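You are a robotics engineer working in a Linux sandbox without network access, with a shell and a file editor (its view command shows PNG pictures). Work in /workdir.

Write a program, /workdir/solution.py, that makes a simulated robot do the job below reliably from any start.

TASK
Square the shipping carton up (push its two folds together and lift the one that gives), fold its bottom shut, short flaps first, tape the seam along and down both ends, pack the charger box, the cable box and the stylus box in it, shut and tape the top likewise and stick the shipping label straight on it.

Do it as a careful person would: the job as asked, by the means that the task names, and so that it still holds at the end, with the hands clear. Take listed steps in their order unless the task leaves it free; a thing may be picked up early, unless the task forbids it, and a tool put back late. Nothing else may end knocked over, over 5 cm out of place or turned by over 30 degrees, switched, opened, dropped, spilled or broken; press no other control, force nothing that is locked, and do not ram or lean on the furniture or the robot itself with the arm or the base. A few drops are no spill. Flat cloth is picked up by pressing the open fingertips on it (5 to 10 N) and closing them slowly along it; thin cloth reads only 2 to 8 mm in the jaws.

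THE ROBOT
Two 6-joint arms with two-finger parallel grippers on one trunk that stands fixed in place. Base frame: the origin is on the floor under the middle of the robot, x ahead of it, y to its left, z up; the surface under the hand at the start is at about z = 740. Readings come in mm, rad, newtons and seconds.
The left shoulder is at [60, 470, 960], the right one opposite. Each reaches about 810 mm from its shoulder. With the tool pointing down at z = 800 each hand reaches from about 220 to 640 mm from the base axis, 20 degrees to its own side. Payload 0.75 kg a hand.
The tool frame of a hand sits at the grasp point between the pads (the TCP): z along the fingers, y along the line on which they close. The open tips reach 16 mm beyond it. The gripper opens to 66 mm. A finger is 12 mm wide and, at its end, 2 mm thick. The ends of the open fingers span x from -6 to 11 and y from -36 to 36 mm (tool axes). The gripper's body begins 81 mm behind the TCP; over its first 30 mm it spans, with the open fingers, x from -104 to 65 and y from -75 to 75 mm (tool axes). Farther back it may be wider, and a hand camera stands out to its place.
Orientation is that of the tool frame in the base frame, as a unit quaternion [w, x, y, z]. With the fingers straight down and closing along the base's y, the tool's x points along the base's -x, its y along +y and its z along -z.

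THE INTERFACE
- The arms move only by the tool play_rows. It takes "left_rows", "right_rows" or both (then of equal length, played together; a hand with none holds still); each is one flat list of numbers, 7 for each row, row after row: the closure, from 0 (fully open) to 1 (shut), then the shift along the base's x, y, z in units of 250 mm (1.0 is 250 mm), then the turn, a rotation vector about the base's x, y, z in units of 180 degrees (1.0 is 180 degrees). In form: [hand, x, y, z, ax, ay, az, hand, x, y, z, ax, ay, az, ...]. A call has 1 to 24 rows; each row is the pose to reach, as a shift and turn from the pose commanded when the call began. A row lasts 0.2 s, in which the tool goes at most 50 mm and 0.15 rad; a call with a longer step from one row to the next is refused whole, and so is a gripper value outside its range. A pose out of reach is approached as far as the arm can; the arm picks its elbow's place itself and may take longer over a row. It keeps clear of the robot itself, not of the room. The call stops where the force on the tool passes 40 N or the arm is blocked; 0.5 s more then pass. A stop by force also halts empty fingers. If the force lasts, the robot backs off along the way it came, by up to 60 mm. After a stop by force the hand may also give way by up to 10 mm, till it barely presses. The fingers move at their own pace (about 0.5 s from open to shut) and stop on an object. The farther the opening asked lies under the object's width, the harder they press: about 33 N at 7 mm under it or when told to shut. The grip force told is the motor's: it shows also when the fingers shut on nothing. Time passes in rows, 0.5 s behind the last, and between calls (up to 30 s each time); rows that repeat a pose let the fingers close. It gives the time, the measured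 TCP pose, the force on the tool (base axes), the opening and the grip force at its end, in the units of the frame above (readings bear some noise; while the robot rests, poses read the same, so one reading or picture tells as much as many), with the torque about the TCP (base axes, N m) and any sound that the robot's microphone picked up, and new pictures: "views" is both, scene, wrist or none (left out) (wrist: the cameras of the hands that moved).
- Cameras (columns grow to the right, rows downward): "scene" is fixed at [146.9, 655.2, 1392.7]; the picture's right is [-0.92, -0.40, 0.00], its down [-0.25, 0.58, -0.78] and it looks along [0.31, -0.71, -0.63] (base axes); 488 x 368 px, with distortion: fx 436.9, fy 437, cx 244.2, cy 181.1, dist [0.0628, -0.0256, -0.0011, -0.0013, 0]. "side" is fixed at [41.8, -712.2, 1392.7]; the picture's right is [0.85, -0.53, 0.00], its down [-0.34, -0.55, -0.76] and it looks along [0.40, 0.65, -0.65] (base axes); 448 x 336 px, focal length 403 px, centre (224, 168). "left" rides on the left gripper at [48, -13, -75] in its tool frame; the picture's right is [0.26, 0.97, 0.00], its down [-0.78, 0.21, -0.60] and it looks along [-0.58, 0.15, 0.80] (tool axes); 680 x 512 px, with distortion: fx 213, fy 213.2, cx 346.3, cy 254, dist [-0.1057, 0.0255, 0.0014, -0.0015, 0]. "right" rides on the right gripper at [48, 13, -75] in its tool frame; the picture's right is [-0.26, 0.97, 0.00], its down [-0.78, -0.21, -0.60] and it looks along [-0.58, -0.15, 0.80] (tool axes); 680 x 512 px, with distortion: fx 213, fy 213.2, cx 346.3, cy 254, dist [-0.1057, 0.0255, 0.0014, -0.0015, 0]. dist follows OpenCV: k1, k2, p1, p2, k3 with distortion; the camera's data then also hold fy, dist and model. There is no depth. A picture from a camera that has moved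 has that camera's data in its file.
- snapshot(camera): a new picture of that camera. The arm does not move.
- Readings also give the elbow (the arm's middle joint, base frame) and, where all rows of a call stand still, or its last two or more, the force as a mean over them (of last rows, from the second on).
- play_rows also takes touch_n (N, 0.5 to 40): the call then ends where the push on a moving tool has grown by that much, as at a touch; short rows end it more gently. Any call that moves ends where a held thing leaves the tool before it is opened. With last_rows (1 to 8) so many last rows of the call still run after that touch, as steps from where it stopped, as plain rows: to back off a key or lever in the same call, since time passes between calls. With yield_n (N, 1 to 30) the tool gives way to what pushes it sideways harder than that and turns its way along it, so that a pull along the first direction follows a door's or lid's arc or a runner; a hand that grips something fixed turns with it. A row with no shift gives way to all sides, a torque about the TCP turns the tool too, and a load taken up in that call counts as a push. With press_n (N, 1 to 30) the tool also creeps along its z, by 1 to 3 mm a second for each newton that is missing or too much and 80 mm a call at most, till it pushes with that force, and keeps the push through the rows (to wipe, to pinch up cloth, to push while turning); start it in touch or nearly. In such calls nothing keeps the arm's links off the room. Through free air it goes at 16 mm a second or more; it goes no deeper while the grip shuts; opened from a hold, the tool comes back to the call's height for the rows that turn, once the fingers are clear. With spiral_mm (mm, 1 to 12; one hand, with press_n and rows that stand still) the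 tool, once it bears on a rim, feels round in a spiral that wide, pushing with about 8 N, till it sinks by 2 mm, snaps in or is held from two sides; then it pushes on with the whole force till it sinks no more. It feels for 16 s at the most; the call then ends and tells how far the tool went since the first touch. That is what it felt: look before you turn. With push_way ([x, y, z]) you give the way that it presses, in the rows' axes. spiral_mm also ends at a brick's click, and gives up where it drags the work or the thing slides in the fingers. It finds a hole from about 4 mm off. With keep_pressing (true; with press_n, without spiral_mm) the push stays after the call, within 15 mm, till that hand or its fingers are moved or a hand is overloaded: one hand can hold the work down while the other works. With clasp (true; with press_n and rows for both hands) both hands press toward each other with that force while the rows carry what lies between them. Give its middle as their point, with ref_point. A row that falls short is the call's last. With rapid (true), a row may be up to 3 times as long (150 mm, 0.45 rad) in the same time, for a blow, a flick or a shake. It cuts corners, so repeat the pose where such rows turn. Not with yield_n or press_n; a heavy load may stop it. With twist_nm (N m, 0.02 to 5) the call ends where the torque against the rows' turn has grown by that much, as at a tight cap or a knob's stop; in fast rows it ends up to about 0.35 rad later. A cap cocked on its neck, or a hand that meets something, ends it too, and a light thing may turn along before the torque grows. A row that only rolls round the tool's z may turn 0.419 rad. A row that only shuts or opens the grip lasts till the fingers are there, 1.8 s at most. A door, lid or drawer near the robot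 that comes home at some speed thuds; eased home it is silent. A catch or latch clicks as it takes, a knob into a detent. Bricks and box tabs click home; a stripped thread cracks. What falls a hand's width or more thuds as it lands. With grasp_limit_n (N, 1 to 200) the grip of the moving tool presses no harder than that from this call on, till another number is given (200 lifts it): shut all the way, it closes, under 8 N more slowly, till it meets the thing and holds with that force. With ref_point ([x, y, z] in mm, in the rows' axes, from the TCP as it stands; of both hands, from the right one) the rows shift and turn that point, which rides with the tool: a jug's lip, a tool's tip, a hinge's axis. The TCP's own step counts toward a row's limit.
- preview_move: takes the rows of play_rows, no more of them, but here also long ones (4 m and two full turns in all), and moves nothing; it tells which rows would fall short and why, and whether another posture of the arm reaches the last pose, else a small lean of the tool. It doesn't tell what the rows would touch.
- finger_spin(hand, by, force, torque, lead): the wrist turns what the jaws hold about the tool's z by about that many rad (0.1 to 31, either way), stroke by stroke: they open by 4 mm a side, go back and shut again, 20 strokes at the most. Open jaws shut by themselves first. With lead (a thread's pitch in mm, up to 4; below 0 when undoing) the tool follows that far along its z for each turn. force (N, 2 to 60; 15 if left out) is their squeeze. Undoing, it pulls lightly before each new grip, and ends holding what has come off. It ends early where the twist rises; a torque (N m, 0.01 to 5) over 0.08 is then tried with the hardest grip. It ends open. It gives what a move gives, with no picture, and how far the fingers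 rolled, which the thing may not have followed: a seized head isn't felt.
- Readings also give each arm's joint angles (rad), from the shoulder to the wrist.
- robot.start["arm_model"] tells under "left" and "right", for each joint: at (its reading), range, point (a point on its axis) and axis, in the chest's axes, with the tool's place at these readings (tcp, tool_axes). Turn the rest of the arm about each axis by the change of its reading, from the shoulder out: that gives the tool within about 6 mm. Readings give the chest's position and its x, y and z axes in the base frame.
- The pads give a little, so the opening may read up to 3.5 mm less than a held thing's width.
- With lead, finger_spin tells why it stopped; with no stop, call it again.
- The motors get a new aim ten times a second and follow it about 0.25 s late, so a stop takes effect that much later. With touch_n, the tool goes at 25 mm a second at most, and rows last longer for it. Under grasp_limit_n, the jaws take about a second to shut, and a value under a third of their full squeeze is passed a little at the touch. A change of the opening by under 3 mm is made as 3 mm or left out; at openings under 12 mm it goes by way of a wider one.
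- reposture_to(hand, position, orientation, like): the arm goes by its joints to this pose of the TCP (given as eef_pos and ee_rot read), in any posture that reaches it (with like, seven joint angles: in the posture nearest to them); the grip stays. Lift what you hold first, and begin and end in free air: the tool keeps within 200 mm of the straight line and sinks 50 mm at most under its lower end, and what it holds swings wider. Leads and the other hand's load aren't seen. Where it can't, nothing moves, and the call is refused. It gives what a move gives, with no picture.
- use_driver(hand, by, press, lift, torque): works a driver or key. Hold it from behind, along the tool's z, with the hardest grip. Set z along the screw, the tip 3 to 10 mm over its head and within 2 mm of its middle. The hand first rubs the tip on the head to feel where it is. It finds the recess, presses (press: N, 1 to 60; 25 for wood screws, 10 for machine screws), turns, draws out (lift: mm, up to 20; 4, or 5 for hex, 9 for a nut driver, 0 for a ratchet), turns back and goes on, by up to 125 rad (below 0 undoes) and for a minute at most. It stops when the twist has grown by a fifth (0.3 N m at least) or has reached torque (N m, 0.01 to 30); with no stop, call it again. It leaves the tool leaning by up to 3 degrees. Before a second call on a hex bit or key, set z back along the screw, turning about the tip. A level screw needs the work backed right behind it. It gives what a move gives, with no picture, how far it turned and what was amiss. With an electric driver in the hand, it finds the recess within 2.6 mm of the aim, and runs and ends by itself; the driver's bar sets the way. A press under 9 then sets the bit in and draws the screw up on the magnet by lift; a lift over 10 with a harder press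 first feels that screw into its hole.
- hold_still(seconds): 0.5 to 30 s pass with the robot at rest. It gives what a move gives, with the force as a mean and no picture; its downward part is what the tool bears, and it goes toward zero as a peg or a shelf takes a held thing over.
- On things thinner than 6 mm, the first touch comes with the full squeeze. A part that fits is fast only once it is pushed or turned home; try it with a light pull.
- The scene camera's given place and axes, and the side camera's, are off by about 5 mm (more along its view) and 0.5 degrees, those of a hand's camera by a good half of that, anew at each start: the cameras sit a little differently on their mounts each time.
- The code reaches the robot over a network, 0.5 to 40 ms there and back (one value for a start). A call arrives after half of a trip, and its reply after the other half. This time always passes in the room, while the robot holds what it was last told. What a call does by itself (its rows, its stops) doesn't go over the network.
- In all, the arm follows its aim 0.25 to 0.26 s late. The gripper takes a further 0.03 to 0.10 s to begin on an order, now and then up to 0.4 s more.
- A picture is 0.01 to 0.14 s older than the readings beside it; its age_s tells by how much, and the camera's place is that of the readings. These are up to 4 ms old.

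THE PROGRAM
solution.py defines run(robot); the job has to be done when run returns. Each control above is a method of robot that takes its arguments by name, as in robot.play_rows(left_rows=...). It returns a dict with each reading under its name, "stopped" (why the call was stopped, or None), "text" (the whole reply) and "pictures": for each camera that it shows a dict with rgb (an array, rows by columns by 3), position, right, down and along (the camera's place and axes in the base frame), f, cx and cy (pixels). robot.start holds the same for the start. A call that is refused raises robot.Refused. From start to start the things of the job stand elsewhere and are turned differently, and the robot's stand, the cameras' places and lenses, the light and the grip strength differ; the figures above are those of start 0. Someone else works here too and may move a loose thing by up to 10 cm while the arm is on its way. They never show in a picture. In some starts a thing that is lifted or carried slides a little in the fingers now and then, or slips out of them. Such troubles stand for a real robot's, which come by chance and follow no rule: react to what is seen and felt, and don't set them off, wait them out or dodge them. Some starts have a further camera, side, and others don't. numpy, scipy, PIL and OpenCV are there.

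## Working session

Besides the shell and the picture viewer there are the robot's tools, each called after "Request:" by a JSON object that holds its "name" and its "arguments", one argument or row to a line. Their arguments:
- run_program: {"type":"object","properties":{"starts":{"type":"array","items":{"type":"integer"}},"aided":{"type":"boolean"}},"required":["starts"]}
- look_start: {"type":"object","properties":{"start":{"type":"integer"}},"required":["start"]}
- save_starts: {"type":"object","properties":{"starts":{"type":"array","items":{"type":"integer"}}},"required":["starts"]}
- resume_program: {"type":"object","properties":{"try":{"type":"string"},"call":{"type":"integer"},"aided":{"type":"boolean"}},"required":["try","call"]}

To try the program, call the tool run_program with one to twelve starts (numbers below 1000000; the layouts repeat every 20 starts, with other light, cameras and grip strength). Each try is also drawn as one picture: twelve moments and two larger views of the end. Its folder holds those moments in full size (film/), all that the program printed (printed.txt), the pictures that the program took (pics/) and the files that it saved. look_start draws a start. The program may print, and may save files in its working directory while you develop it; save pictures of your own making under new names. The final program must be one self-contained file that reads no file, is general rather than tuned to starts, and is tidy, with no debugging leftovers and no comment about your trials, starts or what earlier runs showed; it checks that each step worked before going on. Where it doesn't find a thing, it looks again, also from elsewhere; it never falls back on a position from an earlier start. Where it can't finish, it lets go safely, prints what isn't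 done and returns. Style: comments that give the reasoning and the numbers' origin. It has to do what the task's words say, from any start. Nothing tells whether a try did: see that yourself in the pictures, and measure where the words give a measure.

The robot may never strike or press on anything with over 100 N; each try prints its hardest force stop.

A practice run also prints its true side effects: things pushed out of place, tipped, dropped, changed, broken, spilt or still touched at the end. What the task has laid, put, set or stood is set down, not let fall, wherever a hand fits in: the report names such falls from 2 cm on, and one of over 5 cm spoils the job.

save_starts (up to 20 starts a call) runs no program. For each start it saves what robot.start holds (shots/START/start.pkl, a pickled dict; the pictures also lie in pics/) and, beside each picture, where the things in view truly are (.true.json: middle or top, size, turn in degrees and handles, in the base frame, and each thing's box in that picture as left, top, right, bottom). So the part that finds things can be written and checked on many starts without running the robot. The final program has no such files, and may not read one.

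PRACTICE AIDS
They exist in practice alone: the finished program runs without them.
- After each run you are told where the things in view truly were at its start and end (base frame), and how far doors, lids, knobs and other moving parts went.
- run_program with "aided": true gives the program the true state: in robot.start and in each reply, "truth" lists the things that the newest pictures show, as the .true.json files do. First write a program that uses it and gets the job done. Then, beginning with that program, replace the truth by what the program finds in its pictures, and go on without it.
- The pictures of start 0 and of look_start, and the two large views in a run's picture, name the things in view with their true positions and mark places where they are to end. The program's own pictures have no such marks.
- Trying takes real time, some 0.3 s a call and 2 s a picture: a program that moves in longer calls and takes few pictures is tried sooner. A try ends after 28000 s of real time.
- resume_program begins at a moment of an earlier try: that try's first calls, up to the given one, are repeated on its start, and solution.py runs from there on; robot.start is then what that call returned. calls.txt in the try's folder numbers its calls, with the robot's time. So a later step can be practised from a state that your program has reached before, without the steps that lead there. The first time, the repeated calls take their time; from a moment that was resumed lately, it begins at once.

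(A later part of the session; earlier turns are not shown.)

```bash
cd /workdir && cat src/70_form.py
```

```text
# --------------------------------------------------------- squaring the carton

def lying(flat, angle=90):
    """The carton where the flat one lay, its right wall raised by this angle: its front wall stays on the table."""
    a = np.radians(angle)
    return Carton(flat @ shift(0, WIDE / 2 * (1 - np.cos(a)), BOARD + WIDE / 2 * np.sin(a)) @ turn(EY, -90), angle - 90)


def pin_runs(flat):
    """The left hand's shut tips come down beside the left fold and slide into its notch."""
    return [[flat @ tipped(p, heading, dip, roll) for p in ((0, 195, 80), (0, 191, 0.5), (0, 185, 0.5))]
            for heading in (-90, -70, -110) for dip in (45, 49) for roll in (90, -90)]


def scoop(flat, side, angle, inward=0.0, up=0.0):
    """The right hand's lower fingertip in the right fold's notch, the right wall raised by this angle."""
    a, radius = np.radians(angle), np.interp(angle, (70, 90), (150, 146))
    tip = (0, -36 - radius * np.cos(a) + inward, 3.7 + radius * np.sin(a) + up)
    return flat @ tipped(tip, 90, np.interp(angle, (0, 90, 135), (62, 39.5, 66.5)), 90 * side, (4, -33 * side, 16))


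def scoop_runs(flat, start=2):
    return [[scoop(flat, side, start, -14, 70)] + [scoop(flat, side, angle) for angle in np.linspace(start, 134, 6)]
            for side in (1, -1)]


def flap_hold(carton, dip, aside, s):
    """The right hand's pinch on the far flap."""
    return (carton.flap(FAR) @ shift(0, 0, 58) @ turn(EY, dip) @ turn(EX, aside) @ aim((0, 0, 0), -EZ, s * EX)
            @ pose(-vec(*CONTACT)))


def lift_runs(frame, site, skew=0.0, height=STANDING):
    """The right hand pinches the lying carton's upper flap and stands the carton up, its middle at this height."""
    steps = np.linspace(0, 1, 10)
    way = [blend(frame, moved(site, height * EZ), s) for s in steps]
    for step, a in zip(way, steps * np.pi / 2):
        step[2, 3] = TABLE + height * np.sin(a) + (WIDE / 2 + 1) * np.cos(a)
    # The flap has play in the fingers, so the hand leads by 16 degrees to get the carton over its dead centre.
    runs = [[flap_hold(Carton(f, skew), lead, aside, side) for f, lead in zip(way + way[-1:], [16] * 10 + [0])]
            for aside in (-10, 0, 10, 30) for side in (1, -1)]
    return [[run[0] @ shift(0, 0, -45)] + run + [moved(run[-1], 35 * EZ)] for run in runs]


def zones(flat, site):
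    """The parts of the table that the squaring and the later work need."""
    return [block(flat, (290, 400, 100)), block(flat, (190, 640, 100)), block(site, (270, 480, 100))]


def drag(job, goal):
    """Slide the flat carton to this place with the right hand's fingertips pressed on its middle."""
    rig, flat, right = job.rig, job.flat, job.rig.arms["right"]
    holds = [flat @ aim((0, -10, 12.5), turn(EX, lean)[:3, :3] @ -EZ, s * EX) @ shift(0, 0, -16) for lean in (0, 20) for s in (1, -1)]
    way = goal[:3, 3] - flat[:3, 3]
    rig.grip({"right": 66})
    hold = holds[rig.approach("right", [[moved(h, 60 * EZ), h, moved(h, way)] for h in holds], ("carton", "table"))]
    # A reading of 16 N is some 10 N of true push.
    for depth in range(-4, 13, 2):
        rig.move({"right": moved(hold, -depth * EZ)}, 60)
        if right.force[2] > 16:
            break
    rig.move({"right": moved(right.goal, way)}, 60)
    rig.move({"right": moved(right.goal, (right.goal - right.tool)[:3, 3] * (1, 1, 0))})
    rig.move({"right": moved(right.tool, 70 * EZ)})
    job.lay_flat(moved(flat, way))


def swivel(job, goal):
    """Turn the flat carton to the goal's heading by a push on an edge, near a corner; False if there is no room for it.
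    It turns about a point some 75 mm beyond its middle."""
    rig, flat = job.rig, job.flat
    angle = yaw_of(inv(flat) @ goal)
    mirror, pushes = vec(np.sign(angle), 1, 1), []
    for point, way, centre in (((-131, -150, 4), EX, 75 * EY), ((129, 150, 4), -EX, -75 * EY),
                               ((100, -186, 4), EY, -110 * EX), ((-100, 186, 4), -EY, 110 * EX)):
        point, way = point * mirror, way * mirror
        turned = [flat @ turn(EZ, a, centre * mirror) for a in np.linspace(0, angle, 4)]
        tips = [at(flat, point - 10 * way)] + [at(frame, point) for frame in turned] + [at(turned[-1], point - 6 * way)]
        if lying_room(job, turned[-1]) > min(lying_room(job, flat) - 3, 0):
            pushes += [(gap(turned[-1], goal)[0], turned[-1], [tipped(tip, heading, dip, roll) for tip in
                                                               [tips[0] + 50 * EZ] + tips + [tips[-1] + 50 * EZ]])
                       for heading, dip in ((0, 88), (30, 70), (70, 70)) for roll in (0, 180)]
    rig.grip({"right": 0})
    for _, end, run in sorted(pushes, key=lambda push: push[0]):
        if rig.rate("right", run, ("carton", "table"))[2] > 5:
            rig.approach("right", [run], ("carton", "table"))
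            rig.move({"right": run[1:]}, 60)
            job.lay_flat(end)
            return True
    return False


def open_up(job, start):
    """Push the folds together and lift the right one, from the angle at which the right wall stands. The creases
    spring back by about 45 degrees, so the wall is taken on to 134 degrees, which is as far as it goes."""
    rig, flat, (left, right) = job.rig, job.flat, job.rig.arms.values()

    def pin(inward, up=-6):
        return flat @ shift(0, -inward, up) @ inv(flat) @ touching

    def tip():
        return at(inv(flat) @ right.tool, (4, -33 * side, 16))

    def apart():
        return np.linalg.norm((at(inv(flat) @ left.tool, (4, 0, 16)) - tip())[1:])

    def squeeze(angle, inward, up=0, until=0):
        """Lead the right hand inward till the folds are that near or it reads 22 N, some 17 of them true."""
        for inward in range(inward, 56, 5):
            rig.move({"right": scoop(flat, side, angle, inward, up)}, 40, blocked=True)
            if apart() < until or -right.force @ flat[:3, 1] > 22:
                break
        return inward

    def gives(height):
        """The fold's edge is 7 mm high, and only a push near its hinge starts the walls apart. Gives the overlap that
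        has taken the wall to 23 degrees, or None."""
        rig.move({"left": [pin(1)] * 2, "right": [scoop(flat, side, 2, -9, 5), scoop(flat, side, 2, -4)]}, 50)
        rig.settle("right")
        up = 0
        for _ in range(10):
            rig.move({"right": scoop(flat, side, 2, 1, up)}, blocked=True)
            if abs(height - tip()[2]) < 0.5:
                break
            up += height - tip()[2]
        rig.move({"left": pin(4), "right": scoop(flat, side, 2, 6, up)}, 40, blocked=True)
        inward = squeeze(2, 12, up)
        before = apart(); print('   pushed', tip(), 'up %.1f apart %.1f inward %d' % (up, before, inward)); st()
        if before < 360:
            return None
        rig.move({"right": [scoop(flat, side, angle, inward - less) for angle, less in ((5, 0), (10, 1), (16, 4), (23, 7))]}, 40)
        # At 23 degrees the folds are 7 mm nearer; a carton that only rose as a plank keeps its length.
        inward = squeeze(23, inward - 7, until=before - 4.5); print('   lifted', tip(), 'apart %.1f inward %d' % (apart(), inward)); st('23')
        if 3.5 < before - apart() < 14:
            return inward
        rig.move({"left": [pin(1)] * 2, "right": [scoop(flat, side, 10, 4), scoop(flat, side, 2, -3)]}, 40)
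        return None

    job.carton, job.doubts = lying(flat, start), [lying(flat, angle) for angle in (2, 15, 30, 45, 60, 80)]
    rig.grip({"left": 0, "right": 66}, grasp_limit_n=FIRM)
    runs = pin_runs(flat)
    above, beside, touching = runs[rig.approach("left", runs, ("carton", "flaps", "table"), -3)]
    rig.move({"left": [beside, pin(-6)]})
    side = (1, -1)[rig.approach("right", scoop_runs(flat, start), ("carton", "flaps", "table", "arm"), -3)]
    if start > 12:
        rig.move({"left": pin(3), "right": scoop(flat, side, start, -10)})
        rig.settle("right")
        overlap = 12
        rig.move({"right": scoop(flat, side, start, overlap)}, 40)
    elif not (overlap := next(filter(None, map(gives, (9.3, 10.6, 8.0))), None)):
        raise Failed("the fold does not give")
    rig.move({"left": [pin(3)] * 7, "right": [scoop(flat, side, *step) for step in
                                              np.linspace((max(start + 5, 30), overlap), (90, 7), 7)]}, 50); st('90')
    rig.move({"left": [pin(-15, 3), pin(-30, 20), pin(-150, 130)]})
    rig.move({"right": [scoop(flat, side, angle, 5) for angle in (100, 110, 120, 128, 134)]}, 50, rest=20); st("134")
    rig.move({"right": [scoop(flat, side, angle, 5) for angle in range(130, 79, -10)] + [scoop(flat, side, 75, -50, 30)]}, 70)
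    job.set_carton(lying(flat, 82))


def stand_up(job):
    rig = job.rig
    for _ in range(3):
        if job.carton.stands:
            return
        height = TOP if job.carton.turned else STANDING
        park(rig, "left")
        runs = lift_runs(job.carton.frame, job.site, job.carton.skew, height)
        rig.grip({"right": 24})
        run = runs[rig.approach("right", runs, ("carton", "flaps"))]
        rig.move({"right": run[1]})
        rig.settle("right")
        rig.grip({"right": 0})
        job.expect(job.carton.moved_to(moved(job.site, height * EZ)))
        rig.move({"right": run[2:-1]})
        rig.grip({"right": 24})
        rig.move({"right": run[-1]})
        sight_carton(job)
    raise Failed("the carton does not stand")


def true_up(job):
    """The right hand draws the carton to the site by its far flap, and the left one pushes the near wall till the
    corners are right: friction in the creases keeps the walls wherever they are put, some 12 degrees about square."""
    rig, carton = job.rig, job.carton
    far = Carton(moved(job.site, (carton.frame[2, 3] - TABLE) * EZ)).wall(FAR)

    def placed(skew):
        return carton.moved_to(far @ inv(Carton(np.eye(4), skew).wall(FAR)), skew)

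    runs = [[hold @ shift(0, 0, -50), hold, flap_hold(placed(carton.skew), 0, aside, s)]
            for aside in (10, 30) for s in (1, -1) for hold in [flap_hold(carton, 0, aside, s)]]
    rig.grip({"left": 0, "right": 40})
    _, hold, there = runs[rig.approach("right", runs, ("carton", "flaps"))]
    rig.move({"right": hold})
    rig.grip({"right": 0})
    rig.move({"right": there}, 60)
    rig.settle("right")
    job.set_carton(placed(carton.skew))
    if carton.skew < -2:
        runs = [[tipped(at(placed(skew).wall(LEFT), (BOARD / 2 + 2, 52, 20)), yaw_of(job.site) - 80, dip, roll, (2, 0, 14))
                 for skew in (carton.skew - 14, 1)] for dip in (25, 35, 45) for roll in (0, 90, -90, 180)]
        clear, square_ = runs[rig.approach("left", runs, ("carton", "flaps"))]
        rig.move({"left": [square_, square_, clear]}, 50)
    rig.grip({"right": 16})
    rig.move({"right": there @ shift(0, 0, -50)})
    job.set_carton(placed(0))


# ------------------------------------------------------------------ the flaps

def pushers(carton, side, angle):
    """Runs in which the fingertips follow a flap to this angle, on the face that they push. They come down clear of
    its edge, and for a push inward they may stop at the wall first."""
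    now, inward = carton.flaps[UPPER_FLAPS, side], angle > 0
    headings, dips = {LEFT: ((-90,), (35, 45, 55)), RIGHT: ((90,), (45, 55)),
                      NEAR: ((-55, -45), (35, 45)) if inward else ((-95, -88), (45, 52)),
                      FAR: ((100, 115, 135), (45, 55, 65)) if inward else ((0,), (70, 80, 88))}[side]
    rolls = (0, 90, -90, 180) if side == NEAR or side == FAR and inward else (0, 180)
    # The long flaps are pushed toward their left ends, where the left hand reaches and its body clears the short flap.
    along = carton.frame[:3, 1] * (0 if side % 2 else 45 if inward else 68)
    face = (BOARD / 2 + 2, 0, 55) if inward else (-BOARD / 2 - 2, 0, 60)
    tips = [at(carton.flap(side, angle=a), face) for a in np.linspace(min(now, 0) - 15 if inward else now + 14, angle, 14)]
    clear = tips[0] + carton.wall(side)[:3, 0] * inward * max(10, 10 - 0.8 * now)
    wall = at(carton.flap(side, angle=0), (BOARD / 2 + 6, 0, -15)) if inward else clear
    return [[tipped(tip + along, yaw_of(carton.frame) + carton.skew + heading, dip, roll, (2, 0, 14))
             for tip in [clear + 45 * EZ, clear, wall] + tips] for heading, dip, roll in itertools.product(headings, dips, rolls)]


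def push_flaps(job, sides, angle, rest, dwell):
    """Fold two opposite flaps to this angle; they come to rest at about rest degrees. The creases are stronger than
    the table's friction. So outward they go at once, and inward one by one, while the other hand braces the opposite
    wall. Jaws that lie open along a flap keep the carton from turning away."""
    rig, carton, ends = job.rig, job.carton, LEFT in sides
    rig.grip({"left": 66 * ends, "right": 66 if ends else 46 * (angle < 0)})
    job.set_carton(carton, sides)
    runs = {}
    for hand, side in zip(HANDS, sides):
        options = pushers(carton, side, angle)
        runs[hand] = options[rig.approach(hand, options, ("carton", "worked flaps") + ("flaps", "arm") * (angle > 0), -8)]
    for hands in (("right",), ("left",)) if angle > 0 else (HANDS,):
        rig.move({hand: [run[1], run[3 if hand in hands else 2]] for hand, run in runs.items()}, 70)
        rig.move({hand: runs[hand][4:] for hand in hands}, 70)
        if angle > 0:
            rig.insist(*hands)
        cs(carton,'pushed',job.carton.turned)
        rig.robot.hold_still(seconds=dwell)
        rig.move({hand: runs[hand][:2:-1] for hand in hands}, 100)
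    rig.move({hand: run[1::-1] for hand, run in runs.items()})
    carton.flaps[UPPER_FLAPS, list(sides)] = rest
    job.set_carton(carton)


def crease(job, side, opening):
    """Pinch a short flap against its wall from above. Card keeps some 60 % of a fold, and a short flap that
    stands up jams the long ones, so it has to go to about 150 degrees once."""
    rig, carton = job.rig, job.carton
    park(rig, "left")
    start = carton.flaps[UPPER_FLAPS, side] - 15
    # The inner fingertip follows the flap's arc, so that it need not slide; the outer one clears the wall.
    tips = [at(inv(carton.wall(side)) @ carton.flap(side, angle=a), (BOARD / 2, 0, 50))
            for a in np.linspace(min(start, 60), 140, 8)]
    runs = [[carton.wall(side) @ pose(p) @ turn(EY, -lean) @ aim((0, 0, 0), -EZ, s * EX) @ shift(-2, s * 32, -15)
             for p in [tips[0] + 50 * EZ] + tips] for lean in (0, 10) for s in (1, -1)]
    rig.grip({"right": 62})
    run = runs[rig.approach("right", runs, ("carton", "flaps"))]
    rig.move({"right": run[1:]}, 80); cs(carton,'down',job.carton.turned)
    rig.grip({"right": opening}); cs(carton,'pinched',job.carton.turned)
    rig.robot.hold_still(seconds=12)
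    rig.grip({"right": 62})
    rig.move({"right": run[:3:-1] + [moved(run[4], 70 * EZ)]}, 80)
    carton.flaps[UPPER_FLAPS, side] = 90
    job.set_carton(carton)


def astray(job):
    """Is the carton skew, or too far from the site for the hands?"""
    off = inv(job.site) @ job.carton.frame
    return job.carton.skew < -3.5 or np.hypot(*off[:2, 3]) > 20 or abs(yaw_of(off)) > 6


def fold_shut(job):
    """Short flaps first, then the long ones, which stay half shut."""
    rig, opening = job.rig, {LEFT: 25, RIGHT: 25}
    for _ in range(12):
        flaps = job.carton.flaps[UPPER_FLAPS]
        side = min((LEFT, RIGHT), key=lambda k: flaps[k])
        if min(flaps[NEAR], flaps[FAR]) > 40 and flaps[side] > 70:
            return
        if astray(job):
            true_up(job)
        elif flaps[side] < 85 and max(flaps[NEAR], flaps[FAR]) > 4:
            push_flaps(job, (NEAR, FAR), -35, -8, dwell=1)
        elif flaps[side] < 35:
            push_flaps(job, (LEFT, RIGHT), 96, 52, dwell=2)
        elif flaps[side] < 85:
            crease(job, side, opening[side])
            opening[side] = max(opening[side] - 6, 13)
        else:
            push_flaps(job, (NEAR, FAR), 90, 50, dwell=4)
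        sight_carton(job)
    raise Failed("the flaps are not folded in")


def splay(job):
    """Bend the long flaps outward, since the hand's body is as wide as the carton."""
    for angle in (-54, -58, -62, -66, -70, -70):
        if job.carton.flaps[UPPER_FLAPS, [NEAR, FAR]].max() < -17:
            return
        if astray(job):
            true_up(job)
        else:
            push_flaps(job, (NEAR, FAR), angle, 0.58 * (angle + 11), dwell=2)
        sight_carton(job)
    raise Failed("the long flaps do not stay open")


# ------------------------------------------------------------ turning it over

def pin_down(job, point, headings=(-25, -45, -65)):
    """The left hand's shut tips press on this point of the carton's frame, so that the table's friction holds it.
    The wrist is the softer the flatter the hand lies; these overlaps make about 15 N."""
    rig, point = job.rig, at(job.carton.frame, point)
    runs = [[tipped(point + z * EZ, heading, dip, roll) for z in (50, -overlap)]
            for heading in headings for dip, overlap in ((35, 30), (45, 24), (55, 17)) for roll in (0, 90)]
    rig.grip({"left": 0})
    rig.move({"left": runs[rig.approach("left", runs, ("carton", "flaps"), -5)][1]}, 60)


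def lift_off(job):
    job.rig.move({"left": moved(job.rig.arms["left"].goal, 90 * EZ)})


def let_go(job):
    lift_off(job)
    park(job.rig, "left")


def tipping_runs(carton, end):
    """The right hand pinches the near lower flap by its right end and lays the carton on its far wall."""
    way = [blend(carton.frame, end, s) for s in np.linspace(0, 1, 10)]
    for step, a in zip(way, np.linspace(0, np.pi / 2, 10)):
        step[2, 3] = TABLE + STANDING * np.cos(a) + (WIDE / 2 + BOARD) * np.sin(a)
    runs = [[step @ tipped((-(WIDE + BOARD) / 2, 17 - LONG / 2, 32 - STANDING), 90, dip, 0, CONTACT) for step in way]
            for dip in (30, 35, 40)]
    return [[run[0] @ shift(0, 0, -45)] + run + [run[-1] @ shift(0, 0, -45)] for run in runs]


def lay_down(job):
    """Only the fingers' pads hold card; their tips slide on it. So the carton is turned by a flap, in two quarter
    turns. The inner finger has to push the short flap aside, and the left hand holds the carton while it goes in and out."""
    rig = job.rig
    pin_down(job, (-58, 75, TOP))
    sight_carton(job, ["right"])
    # Turned a little to the right, the lying carton offers its flap where the wrist clears the shoulder.
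    end = moved(job.site, vec(55, 0, WIDE / 2 + BOARD)) @ turn(EZ, -15) @ turn(EY, 90)
    runs = tipping_runs(job.carton, end)
    rig.grip({"right": 24})
    run = runs[rig.approach("right", runs, ("carton", "flaps"))]
    rig.move({"right": run[1]}, 40)
    rig.insist("right"); cs(job.carton,'in')
    rig.grip({"right": 0}); cs(job.carton,'pinched')
    let_go(job)
    carton = Carton(end @ turn(EY, 180), -job.carton.skew)
    carton.flaps[LOWER_FLAPS] = 90
    job.expect(carton)
    rig.move({"right": run[2:-1]}, 70); st('tip')
    pin_down(job, (WIDE / 2 + BOARD, 85, 0)); st('pinned')
    rig.grip({"right": 14}); st('open')
    rig.move({"right": run[-1]}, 60); st('out')
    let_go(job)


def turn_over(job):
    for _ in range(3):
        if job.carton.turned:
            return stand_up(job)
        lay_down(job)
        sight_carton(job)
    raise Failed("the carton does not tip over")
```

```bash
cd /workdir && cat src/90_run.py src/58_sight.py src/55_see_carton.py src/56_see_held.py
```

```text
# -------------------------------------------------------------- the whole job

BOXES = {"stylus box": (160, 32, 22), "cable box": (96, 45, 24), "charger box": (80, 52, 36)}   # in packing order


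class Box:
    def __init__(self, name):
        self.name, self.size, self.frame, self.packed = name, BOXES[name], None, False

    def balls(self):
        length, width, _ = self.size
        return np.c_[at(self.frame, np.outer(np.linspace(width - length, length - width, 5) / 2, EX)), np.full(5, width / 2)]


class Job:
    """What is known of the things on the table; it keeps the arms' obstacles in step."""

    def __init__(self, rig):
        self.rig = rig
        self.boxes = {name: Box(name) for name in BOXES}
        self.carton = None          # till the flat carton is opened
        self.doubts = []            # how else the carton may stand, till it is seen again
        self.gun_place = None       # where the tape gun was first taken from

    def put(self, box, frame):
        box.frame = frame
        self.rig.things[box.name] = [block(frame, box.size)]

    def put_inside(self, box):
        box.packed = True
        self.rig.things.pop(box.name, None)

    def put_gun(self, frame):
        self.gun = frame
        self.rig.things["gun"] = [block(frame, (110, 110, 58), (38, 10, 0)), block(frame, (130, 55, 58), (90, -32, 0)),
                                  block(frame, (200, 24, 34), (-53, -17.5, 0))]

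    def put_label(self, frame):
        self.label = frame
        self.rig.things["label"] = [block(frame, LABEL + (2,))]
        self.rig.things["feeder"] = [block(frame, (118, 120, 75), (26, 0, -37.5))]

    def put_leaflet(self, frame):
        self.rig.things["leaflet"] = [block(frame @ shift(0, s * 48, 133) @ turn(EX, s * 20), (420, 4, 282)) for s in (-1, 1)]

    def lay_flat(self, frame):
        self.flat = frame
        self.rig.things["carton"] = [block(frame, (254, 370, 24))]

    def set_carton(self, carton, worked=()):
        self.carton = carton
        blocks = carton.blocks()
        self.rig.things["carton"] = blocks[:4] + blocks[8:]
        self.rig.things["flaps"] = [blocks[4 + k] for k in range(4) if k not in worked]
        self.rig.things["worked flaps"] = [blocks[4 + k] for k in worked]

    def expect(self, carton):
        self.doubts.append(self.carton)
        self.set_carton(carton)


def lying_room(job, flat):
    """The least gap that the flat carton has here. Its near flaps may overhang the table, but not its walls."""
    corners = at(flat, [(x, y, 10) for x in (-117, 0, 117) for y in (-175, -60, 60, 175)])
    return min(clearance(np.c_[corners, np.full(12, 10)], job.rig.blocks(("carton", "table", *BOXES))),
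               corners[:, 0].min() - job.front + 55)


def squaring_room(job, flat):
    """The least gap that the hands and the carton have while it is squared here and stood up at the site."""
    rig, skip = job.rig, ("carton", "table", "arm", *BOXES)
    swing = at(flat, [(x, y, z) for x in (-117, 117) for y in (-35, 100, 185, 280) for z in (60, 110, 150)])
    room = min(lying_room(job, flat), clearance(np.c_[swing, np.full(len(swing), 10)], rig.blocks(skip)))
    for hand, runs, opening in (("left", pin_runs, 0), ("right", scoop_runs, 66),
                                ("right", lambda f: lift_runs(lying(f).frame, job.site, -8), 24)):
        room = min(room, rig.best(hand, runs(flat), skip, opening)[2]) if room > 0 else room
    return room


def plan(job):
    """Choose the site, where the carton stands for all later work, and the place where it is squared: the nearest
    one that has room even if the carton misses it by 6 mm and 2 degrees."""
    job.site = flat_pose(max(385, job.front + 110), -212, 10)
    if (room := squaring_room(job, job.flat)) > 2:
        return room, job.flat
    places = [flat_pose(x, y, yaw) for x in range(300, 500, 10) for y in range(-350, -150, 20) for yaw in (-10, 0, 10, yaw_of(job.flat))]
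    best = (-8, None)
    for place in sorted(places, key=lambda f: np.dot(gap(f, job.flat), (1, 150))):
        room = np.inf
        for miss in ((-6, 0, 2), (6, 0, -2), (6, 0, 2), (-6, 0, -2)):
            room = min(room, squaring_room(job, place @ flat_pose(*miss, 0))) if room > best[0] else room
        best = max(best, (room, place), key=lambda b: b[0])
        if best[0] > 2:
            break
    if best[1] is None:
        raise Failed("no room to square the carton")
    return best


def make_room(job):
    room, place = plan(job)
    print('site', job.site[:2, 3], 'flat', job.flat[:2, 3], yaw_of(job.flat), 'place', place[:2, 3], yaw_of(place), room)
    clear_away(job, zones(place, job.site) + zones(job.flat, job.site)[:1])
    for _ in range(10):
        sight_flat(job); print('   flat', job.flat[:2, 3], round(yaw_of(job.flat), 1))
        if squaring_room(job, job.flat) > min(room, 2) - 1:
            return clear_away(job, zones(job.flat, job.site))
        if not (gap(job.flat, place)[1] > 0.04 and swivel(job, place)):
            drag(job, place)
    raise Failed("the flat carton did not come to its place")


def square(job):
    """The carton's walls spring back, so they have to rest at 70 degrees at least."""
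    for _ in range(4):
        angle = 90 + job.carton.skew if job.carton else 0
        if angle > 70:
            return
        if job.carton:
            flat = job.carton.frame @ inv(lying(np.eye(4), angle).frame)
            job.flat = flat_pose(*flat[:2, 3], yaw_of(flat))
        if angle < 12:
            job.carton = None
            job.lay_flat(job.flat)
            make_room(job)
        open_up(job, angle if job.carton else 2)
        sight_carton(job)
    raise Failed("the carton does not stay open")


def back_off(job):
    """After a mishap the gun goes back to its place, and the hands let go and draw back the way they point."""
    rig = job.rig
    for hand, arm in reversed(rig.arms.items()):
        with contextlib.suppress(Failed, rig.robot.Refused):
            if "gun" not in rig.things and job.gun_place is not None and hand == "right" and arm.width > 12:
                rig.line({hand: moved(arm.goal, vec(0, -40, max(TABLE + 420 - arm.goal[2, 3], 0)))})
                return_gun(job)
        with contextlib.suppress(Failed, rig.robot.Refused):
            arm.load = NO_LOAD
            rig.grip({hand: min(arm.width + 14, 66)}, grasp_limit_n=FIRM)
            if arm.goal[2, 3] < TABLE + 280:
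                rig.line({hand: arm.goal @ shift(0, 0, -55)})
                rig.line({hand: moved(arm.goal, 50 * EZ)})
    for doubt in job.doubts:
        rig.things["carton"] += doubt.blocks()
    for hand in HANDS:
        with contextlib.suppress(Failed, rig.robot.Refused):
            park(rig, hand)


def finish(job):
    for hand in HANDS:
        park(job.rig, hand)


STEPS = [("finding the things", survey), ("squaring the carton", square), ("standing it up", stand_up),
         ("folding the bottom shut", fold_shut), ("taping the bottom", tape), ("turning it over", turn_over),
         ("opening the top", splay), ("packing", pack), ("folding the top shut", fold_shut), ("taping the top", tape),
         ("labelling", stick_label), ("clearing the hands", finish)]


def work_at(job, name, step):
    """Each step goes on from what the cameras show, so after a mishap it is simply begun again."""
    for attempt in range(4):
        try:
            if attempt and job.carton:
                sight_carton(job)
            step(job)
            return True
        except (Failed, job.rig.robot.Refused) as trouble:
            print("Trouble with %s: %s." % (name, trouble))
            back_off(job)
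    return False


def run(robot):
    job = Job(Rig(robot))
    for k, step in enumerate(STEPS):
        if not work_at(job, *step):
            print("Not done: " + ", ".join(name for name, _ in STEPS[k:-1]) + ".")
            return
    print("The carton is packed, taped and labelled.")


# ------------------------------------------------------------------- looking

def survey_views(rig, attempt=0):
    """Views of the whole table; each further attempt takes them from other places."""
    views = []
    for hand, spots in (("right", ((330, -270, 80), (620, -250, 55), (420, -590, 80))),
                        ("left", ((300, 40, 88), (520, 40, 65), (380, 300, 85)))):
        park(rig, HANDS[hand == "left"])
        for x, y, dip in spots:
            target = vec(x + (0, 40, -40)[attempt], y + (0, 90, -90)[attempt], TABLE)
            gaze(rig, hand, target, (0, 20 * SIDE[hand]), (dip,), 340 if dip > 60 else 420, (0, 180))
            views.append(look(rig, hand))
    park(rig, "left")
    return views + [look(rig, name) for name in rig.fixed]


def seek(job, name, spot, views=None):
    """Look over the table, again and again, till spot finds its thing in the views."""
    if not (views and spot(views)) and not any(spot(survey_views(job.rig, attempt)) for attempt in range(3)):
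        raise Failed("the %s is not found" % name)


def table_top(job):
    return job.front, job.front + 600, -900, job.left_edge - 15


def survey(job):
    rig = job.rig
    # Till the things are found, the arms keep above the low ones and away from the leaflet at the back.
    rig.things["unknown"] = [block(shift(400, 0, TABLE), (1000, 2000, 180)), block(shift(780, -200, TABLE), (500, 1200, 540))]
    flat, views = calibrate(rig)
    job.lay_flat(flat)
    views += survey_views(rig)
    shade(job, views)
    find_table(job, views)
    seek(job, "leaflet", lambda v: spot_leaflet(job, v), views)
    seek(job, "label", lambda v: spot_label(job, v, table_top(job)), views)
    seek(job, "tape gun", lambda v: spot_gun(job, v, table_top(job)), views)
    for box in job.boxes.values():
        seek(job, box.name, lambda v: spot_box(job, v, table_top(job), box, [box.size]), views)
    del rig.things["unknown"]


def sight_box(job, hand, box):
    """Is the box still under this hand? If so, its place is known more exactly."""
    return spot_box(job, [look(job.rig, hand)], around(box.frame, 110), box, [box.size])


def find_box(job, box):
    """A box that has fallen may lie on any face, and also in the carton."""
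    if job.carton and job.carton.turned and shows_inside(job, box):
        return job.put_inside(box)
    length, width, height = BOXES[box.name]
    sizes = [(length, width, height), (length, height, width)] + [(width, height, length)] * (length < 100)
    seek(job, box.name, lambda views: spot_box(job, views, table_top(job), box, sizes))


def sight_flat(job):
    rig = job.rig
    park(rig, "left")
    for reach, dip in ((130, 80), (250, 70), (250, 88)):
        gaze(rig, "right", job.flat[:3, 3], (0, 20), (dip,), 330, (0, 180))
        views = look_round(rig)
        shade(job, views, "carton")
        region = around(job.flat, reach)
        flat = find_flat(views[1], region[:2], region[2:], yaw_of(job.flat) + vec(-45, 46))
        flat, share = fit_lying(views, CARD, flat, lambda eye: flat_outline()[:10], (10, 6, 3))
        print('   flat share %.2f' % share)
        if share > 0.5:
            return job.lay_flat(flat)
    raise Failed("the flat carton is not found")


def carton_views(job, hands, distance=350):
    """Views from all cameras; these hands first turn theirs to the carton."""
    middle = at(job.carton.frame, (0, 0, 25))
    for hand in hands:
        gaze(job.rig, hand, middle, np.array((65, 80)) * SIDE[hand], (45,), distance)
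    views = look_round(job.rig)
    shade(job, views, "carton", "flaps", "worked flaps")
    return views


def sight_carton(job, hands=HANDS):
    """A true fit explains 60 to 85 % of the visible edges, one that is a centimetre off about half."""
    for distance, least in ((350, 0.58), (400, 0.45)):
        views = carton_views(job, hands, distance)
        carton, share = measure_carton(views, job.carton, False)
        if share < 0.68:
            carton, share = surest([(carton, share)] + [measure_carton(views, guess, True) for guess in [job.carton] + job.doubts])
        print('   carton share %.2f' % share)
        if share > least:
            job.doubts = []
            job.set_carton(carton)
            return views
    raise Failed("the carton is not found")


def shows_inside(job, box):
    """Does the box's colour show in the carton, on a third of its narrow side at least?"""
    gaze(job.rig, "right", job.carton.frame[:3, 3], (0, 30), (80, 88), 230, (0, 180, 90, -90))
    view = look(job.rig, "right")
    x, y = np.meshgrid(np.arange(-70, 71, CELL), np.arange(-105, 106, CELL))
    points = at(job.carton.frame, np.dstack([x, y, np.full(x.shape, 30 - RIM[LEFT])]))
    pixels = view.project(points)
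    area = CELL ** 2 * (view.sees(pixels) & (view.like(BOX_COLOURS[box.name], pixels) > 0.5)).sum()
    print('   inside', box.name, area)
    return area > BOXES[box.name][0] * BOXES[box.name][2] / 3


def sight_gun(job):
    if not spot_gun(job, [look(job.rig, "right")], around(job.gun, 200)):
        seek(job, "tape gun", lambda views: spot_gun(job, views, table_top(job)))


def sight_hold(job):
    view, tool = look(job.rig, "right"), job.rig.arms["right"].tool
    view.free[:] = 1
    gun, share = fit_hold(view, tool @ job.hold)
    print('   hold share %.2f' % share)
    if share < 0.4:
        raise Failed("the tape gun is not in the hand")
    set_hold(job, inv(tool) @ gun)


def sight_label(job, move=True):
    if move:
        gaze(job.rig, "left", job.label[:3, 3], (-20, -50), (65,), 170, (0, 180, 90, -90))
    if not spot_label(job, [look(job.rig, "left")], around(job.label, 170)):
        seek(job, "label", lambda views: spot_label(job, views, table_top(job)))


def sight_held_label(job):
    gaze(job.rig, "right", at(job.carton.frame, (LABEL_PLACE, -20, TOP + 70)), (90,), (60, 70), 170, (0, 180))
    look_round(job.rig)


# ------------------------------------------------------ seeing the carton
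# Card differs little from the wood, so the carton is found by its edges alone.

def exposed(view, points, blocks):
    """Which points on the carton's edges its own panels do not hide."""
    sight = points - view.camera[:3, 3]
    return first_hit(view.camera[:3, 3], sight, blocks) > np.linalg.norm(sight, axis=1) - 6


def search_place(views, carton, reach, turns, step):
    """The carton shifted and turned to where its edges find most support."""
    spots = np.dstack(np.meshgrid(*[np.arange(-reach, reach + 1, step)] * 2, 0)[:3]).reshape(-1, 1, 3)
    best = (-np.inf, None)
    for yaw in turns:
        turned = carton.changed(yaw=yaw)
        points, tangents = edge_points(turned.edges(), 4)
        scores = 0
        for view in views:
            shown = exposed(view, points, turned.blocks())
            scores = scores + view.support(spots + points[shown], tangents[shown]).sum(1)
        best = max(best, (scores.max(), turned.changed(*spots[scores.argmax(), 0, :2])), key=lambda b: b[0])
    return best[1]


def search_flaps(views, carton):
    """Set each upper flap to the angle with most support; one that no camera sees stays as it is thought to be."""
    for side in (FAR, NEAR, LEFT, RIGHT):
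        if side % 2 and carton.flaps[UPPER_FLAPS, [FAR, NEAR]].min() > 35:
            break
        angles = np.arange(-80, 111 if side % 2 else 91, 2.5)
        points, tangents = edge_points([edge for a in angles for edge in carton.flap_edges(side, angle=a)], 6)
        # The other flaps' angles are in doubt too, so only the long ones count as hiding the short ones.
        blocks = carton.blocks()[:4] + (carton.blocks()[4:8:2] if side % 2 else [])
        scores = sum(view.support(points, tangents) * exposed(view, points, blocks) for view in views)
        scores = scores.reshape(len(angles), -1).sum(1) - np.minimum(np.abs(angles - carton.flaps[UPPER_FLAPS, side]) / 10, 3)
        carton.flaps[UPPER_FLAPS, side] = angles[scores.argmax()]


def fit_carton(views, carton, reaches):
    @functools.cache
    def model(d):
        changed = carton.changed(*d)
        return edge_points(changed.edges(), 7), changed.blocks()

    def outline(d, view):
        (points, tangents), blocks = model(tuple(d))
        return points, tangents, exposed(view, points, blocks)

    d, share = fit_edges(views, [view.tones for view in views], outline, np.zeros(8), (8, 8, 5, 6, 8, 8, 8, 8), reaches, False)
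    return carton.changed(*d), share


def measure_carton(views, guess, wide):
    """The carton as the views show it, from a guess at it; and the share of its edges that were found."""
    reach, turns = (120, range(-44, 45, 4)) if wide else (36, range(-12, 13, 3))
    carton = search_place(views, guess, reach, turns, 6)
    for reaches in ((6, 4), (4, 3)):
        if not carton.taped:
            search_flaps(views, carton)
        carton, share = fit_carton(views, carton, reaches)
    return carton, share


def tape_gaps(job, views):
    """Where no view shows tape: mm along the seam from its middle, going on down the end walls."""
    along = np.arange(-155, 156, 10)
    points = at(job.carton.frame, np.c_[0 * along, np.clip(along, -END - 2, END + 2), TOP + 1 - np.maximum(np.abs(along) - END, 0)])
    taped = [view.sees(pixels, points) & exposed(view, points, job.carton.blocks()) & (view.like("orange", pixels) > 0.5)
             for view in views for pixels in [view.project(points)]]
    return along[~np.any(taped, 0)]


# ------------------------------------------------- seeing what a hand holds
# What the right hand's camera shows of the gun: the handle, and the end and sides of the plate under the roll.

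GRIP = [(-48, -28, -12), (-100, -28, -12), (-152, -28, -12), (-152, -7, -12), (-100, -7, -12), (-48, -7, -12)]
PLATE = [(-9, -34, -29), (-39, -31, -29), (-39, 23, -29), (-9, 23.4, -29)]


def swung(gun, d):
    """The gun shifted in its own axes and turned by degrees about the grip."""
    return gun @ pose(HANDLE + d[:3], rot_of(np.radians(d[3:]))) @ pose(-HANDLE)


def fit_hold(view, gun):
    """The held gun's pose: it can swing about the fingertips, slide between them, and has some play.
    Its red handle gives that roughly, the sharp edges of its plate exactly."""
    def fit(image, edges, starts, reaches):
        points, tangents = edge_points(edges, 10)

        def outline(d, _):
            return at(swung(gun, d), points), tangents @ swung(gun, d)[:3, :3].T, np.ones(len(points), bool)

        return surest(fit_edges([view], [image], outline, d, (12, 3, 8, 3, 20, 8), reaches, image.ndim == 2, 0.5 * (image.ndim == 2))
                      for d in starts)

    handle, plate = list(zip(GRIP, GRIP[1:])), [((-39, -29, -25), (-39, 21, -25)), *zip(PLATE, PLATE[1:])]
    d, _ = fit(view.tones @ np.float32(REDDER), handle + [((-39, -9, -25), (-39, -26, -25))],
               [vec(0, 0, 0, 0, lean, 0) for lean in (0, -20, 20)], (15, 12, 8, 5, 3))
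    d, share = fit(view.rgb / 100, handle + 2 * plate, [d + vec(x, 0, 0, 0, 0, 0) for x in (0, -3, 3)], (6, 6, 4, 3, 2, 1, 0.7, 0.7))
    return swung(gun, d), share
```

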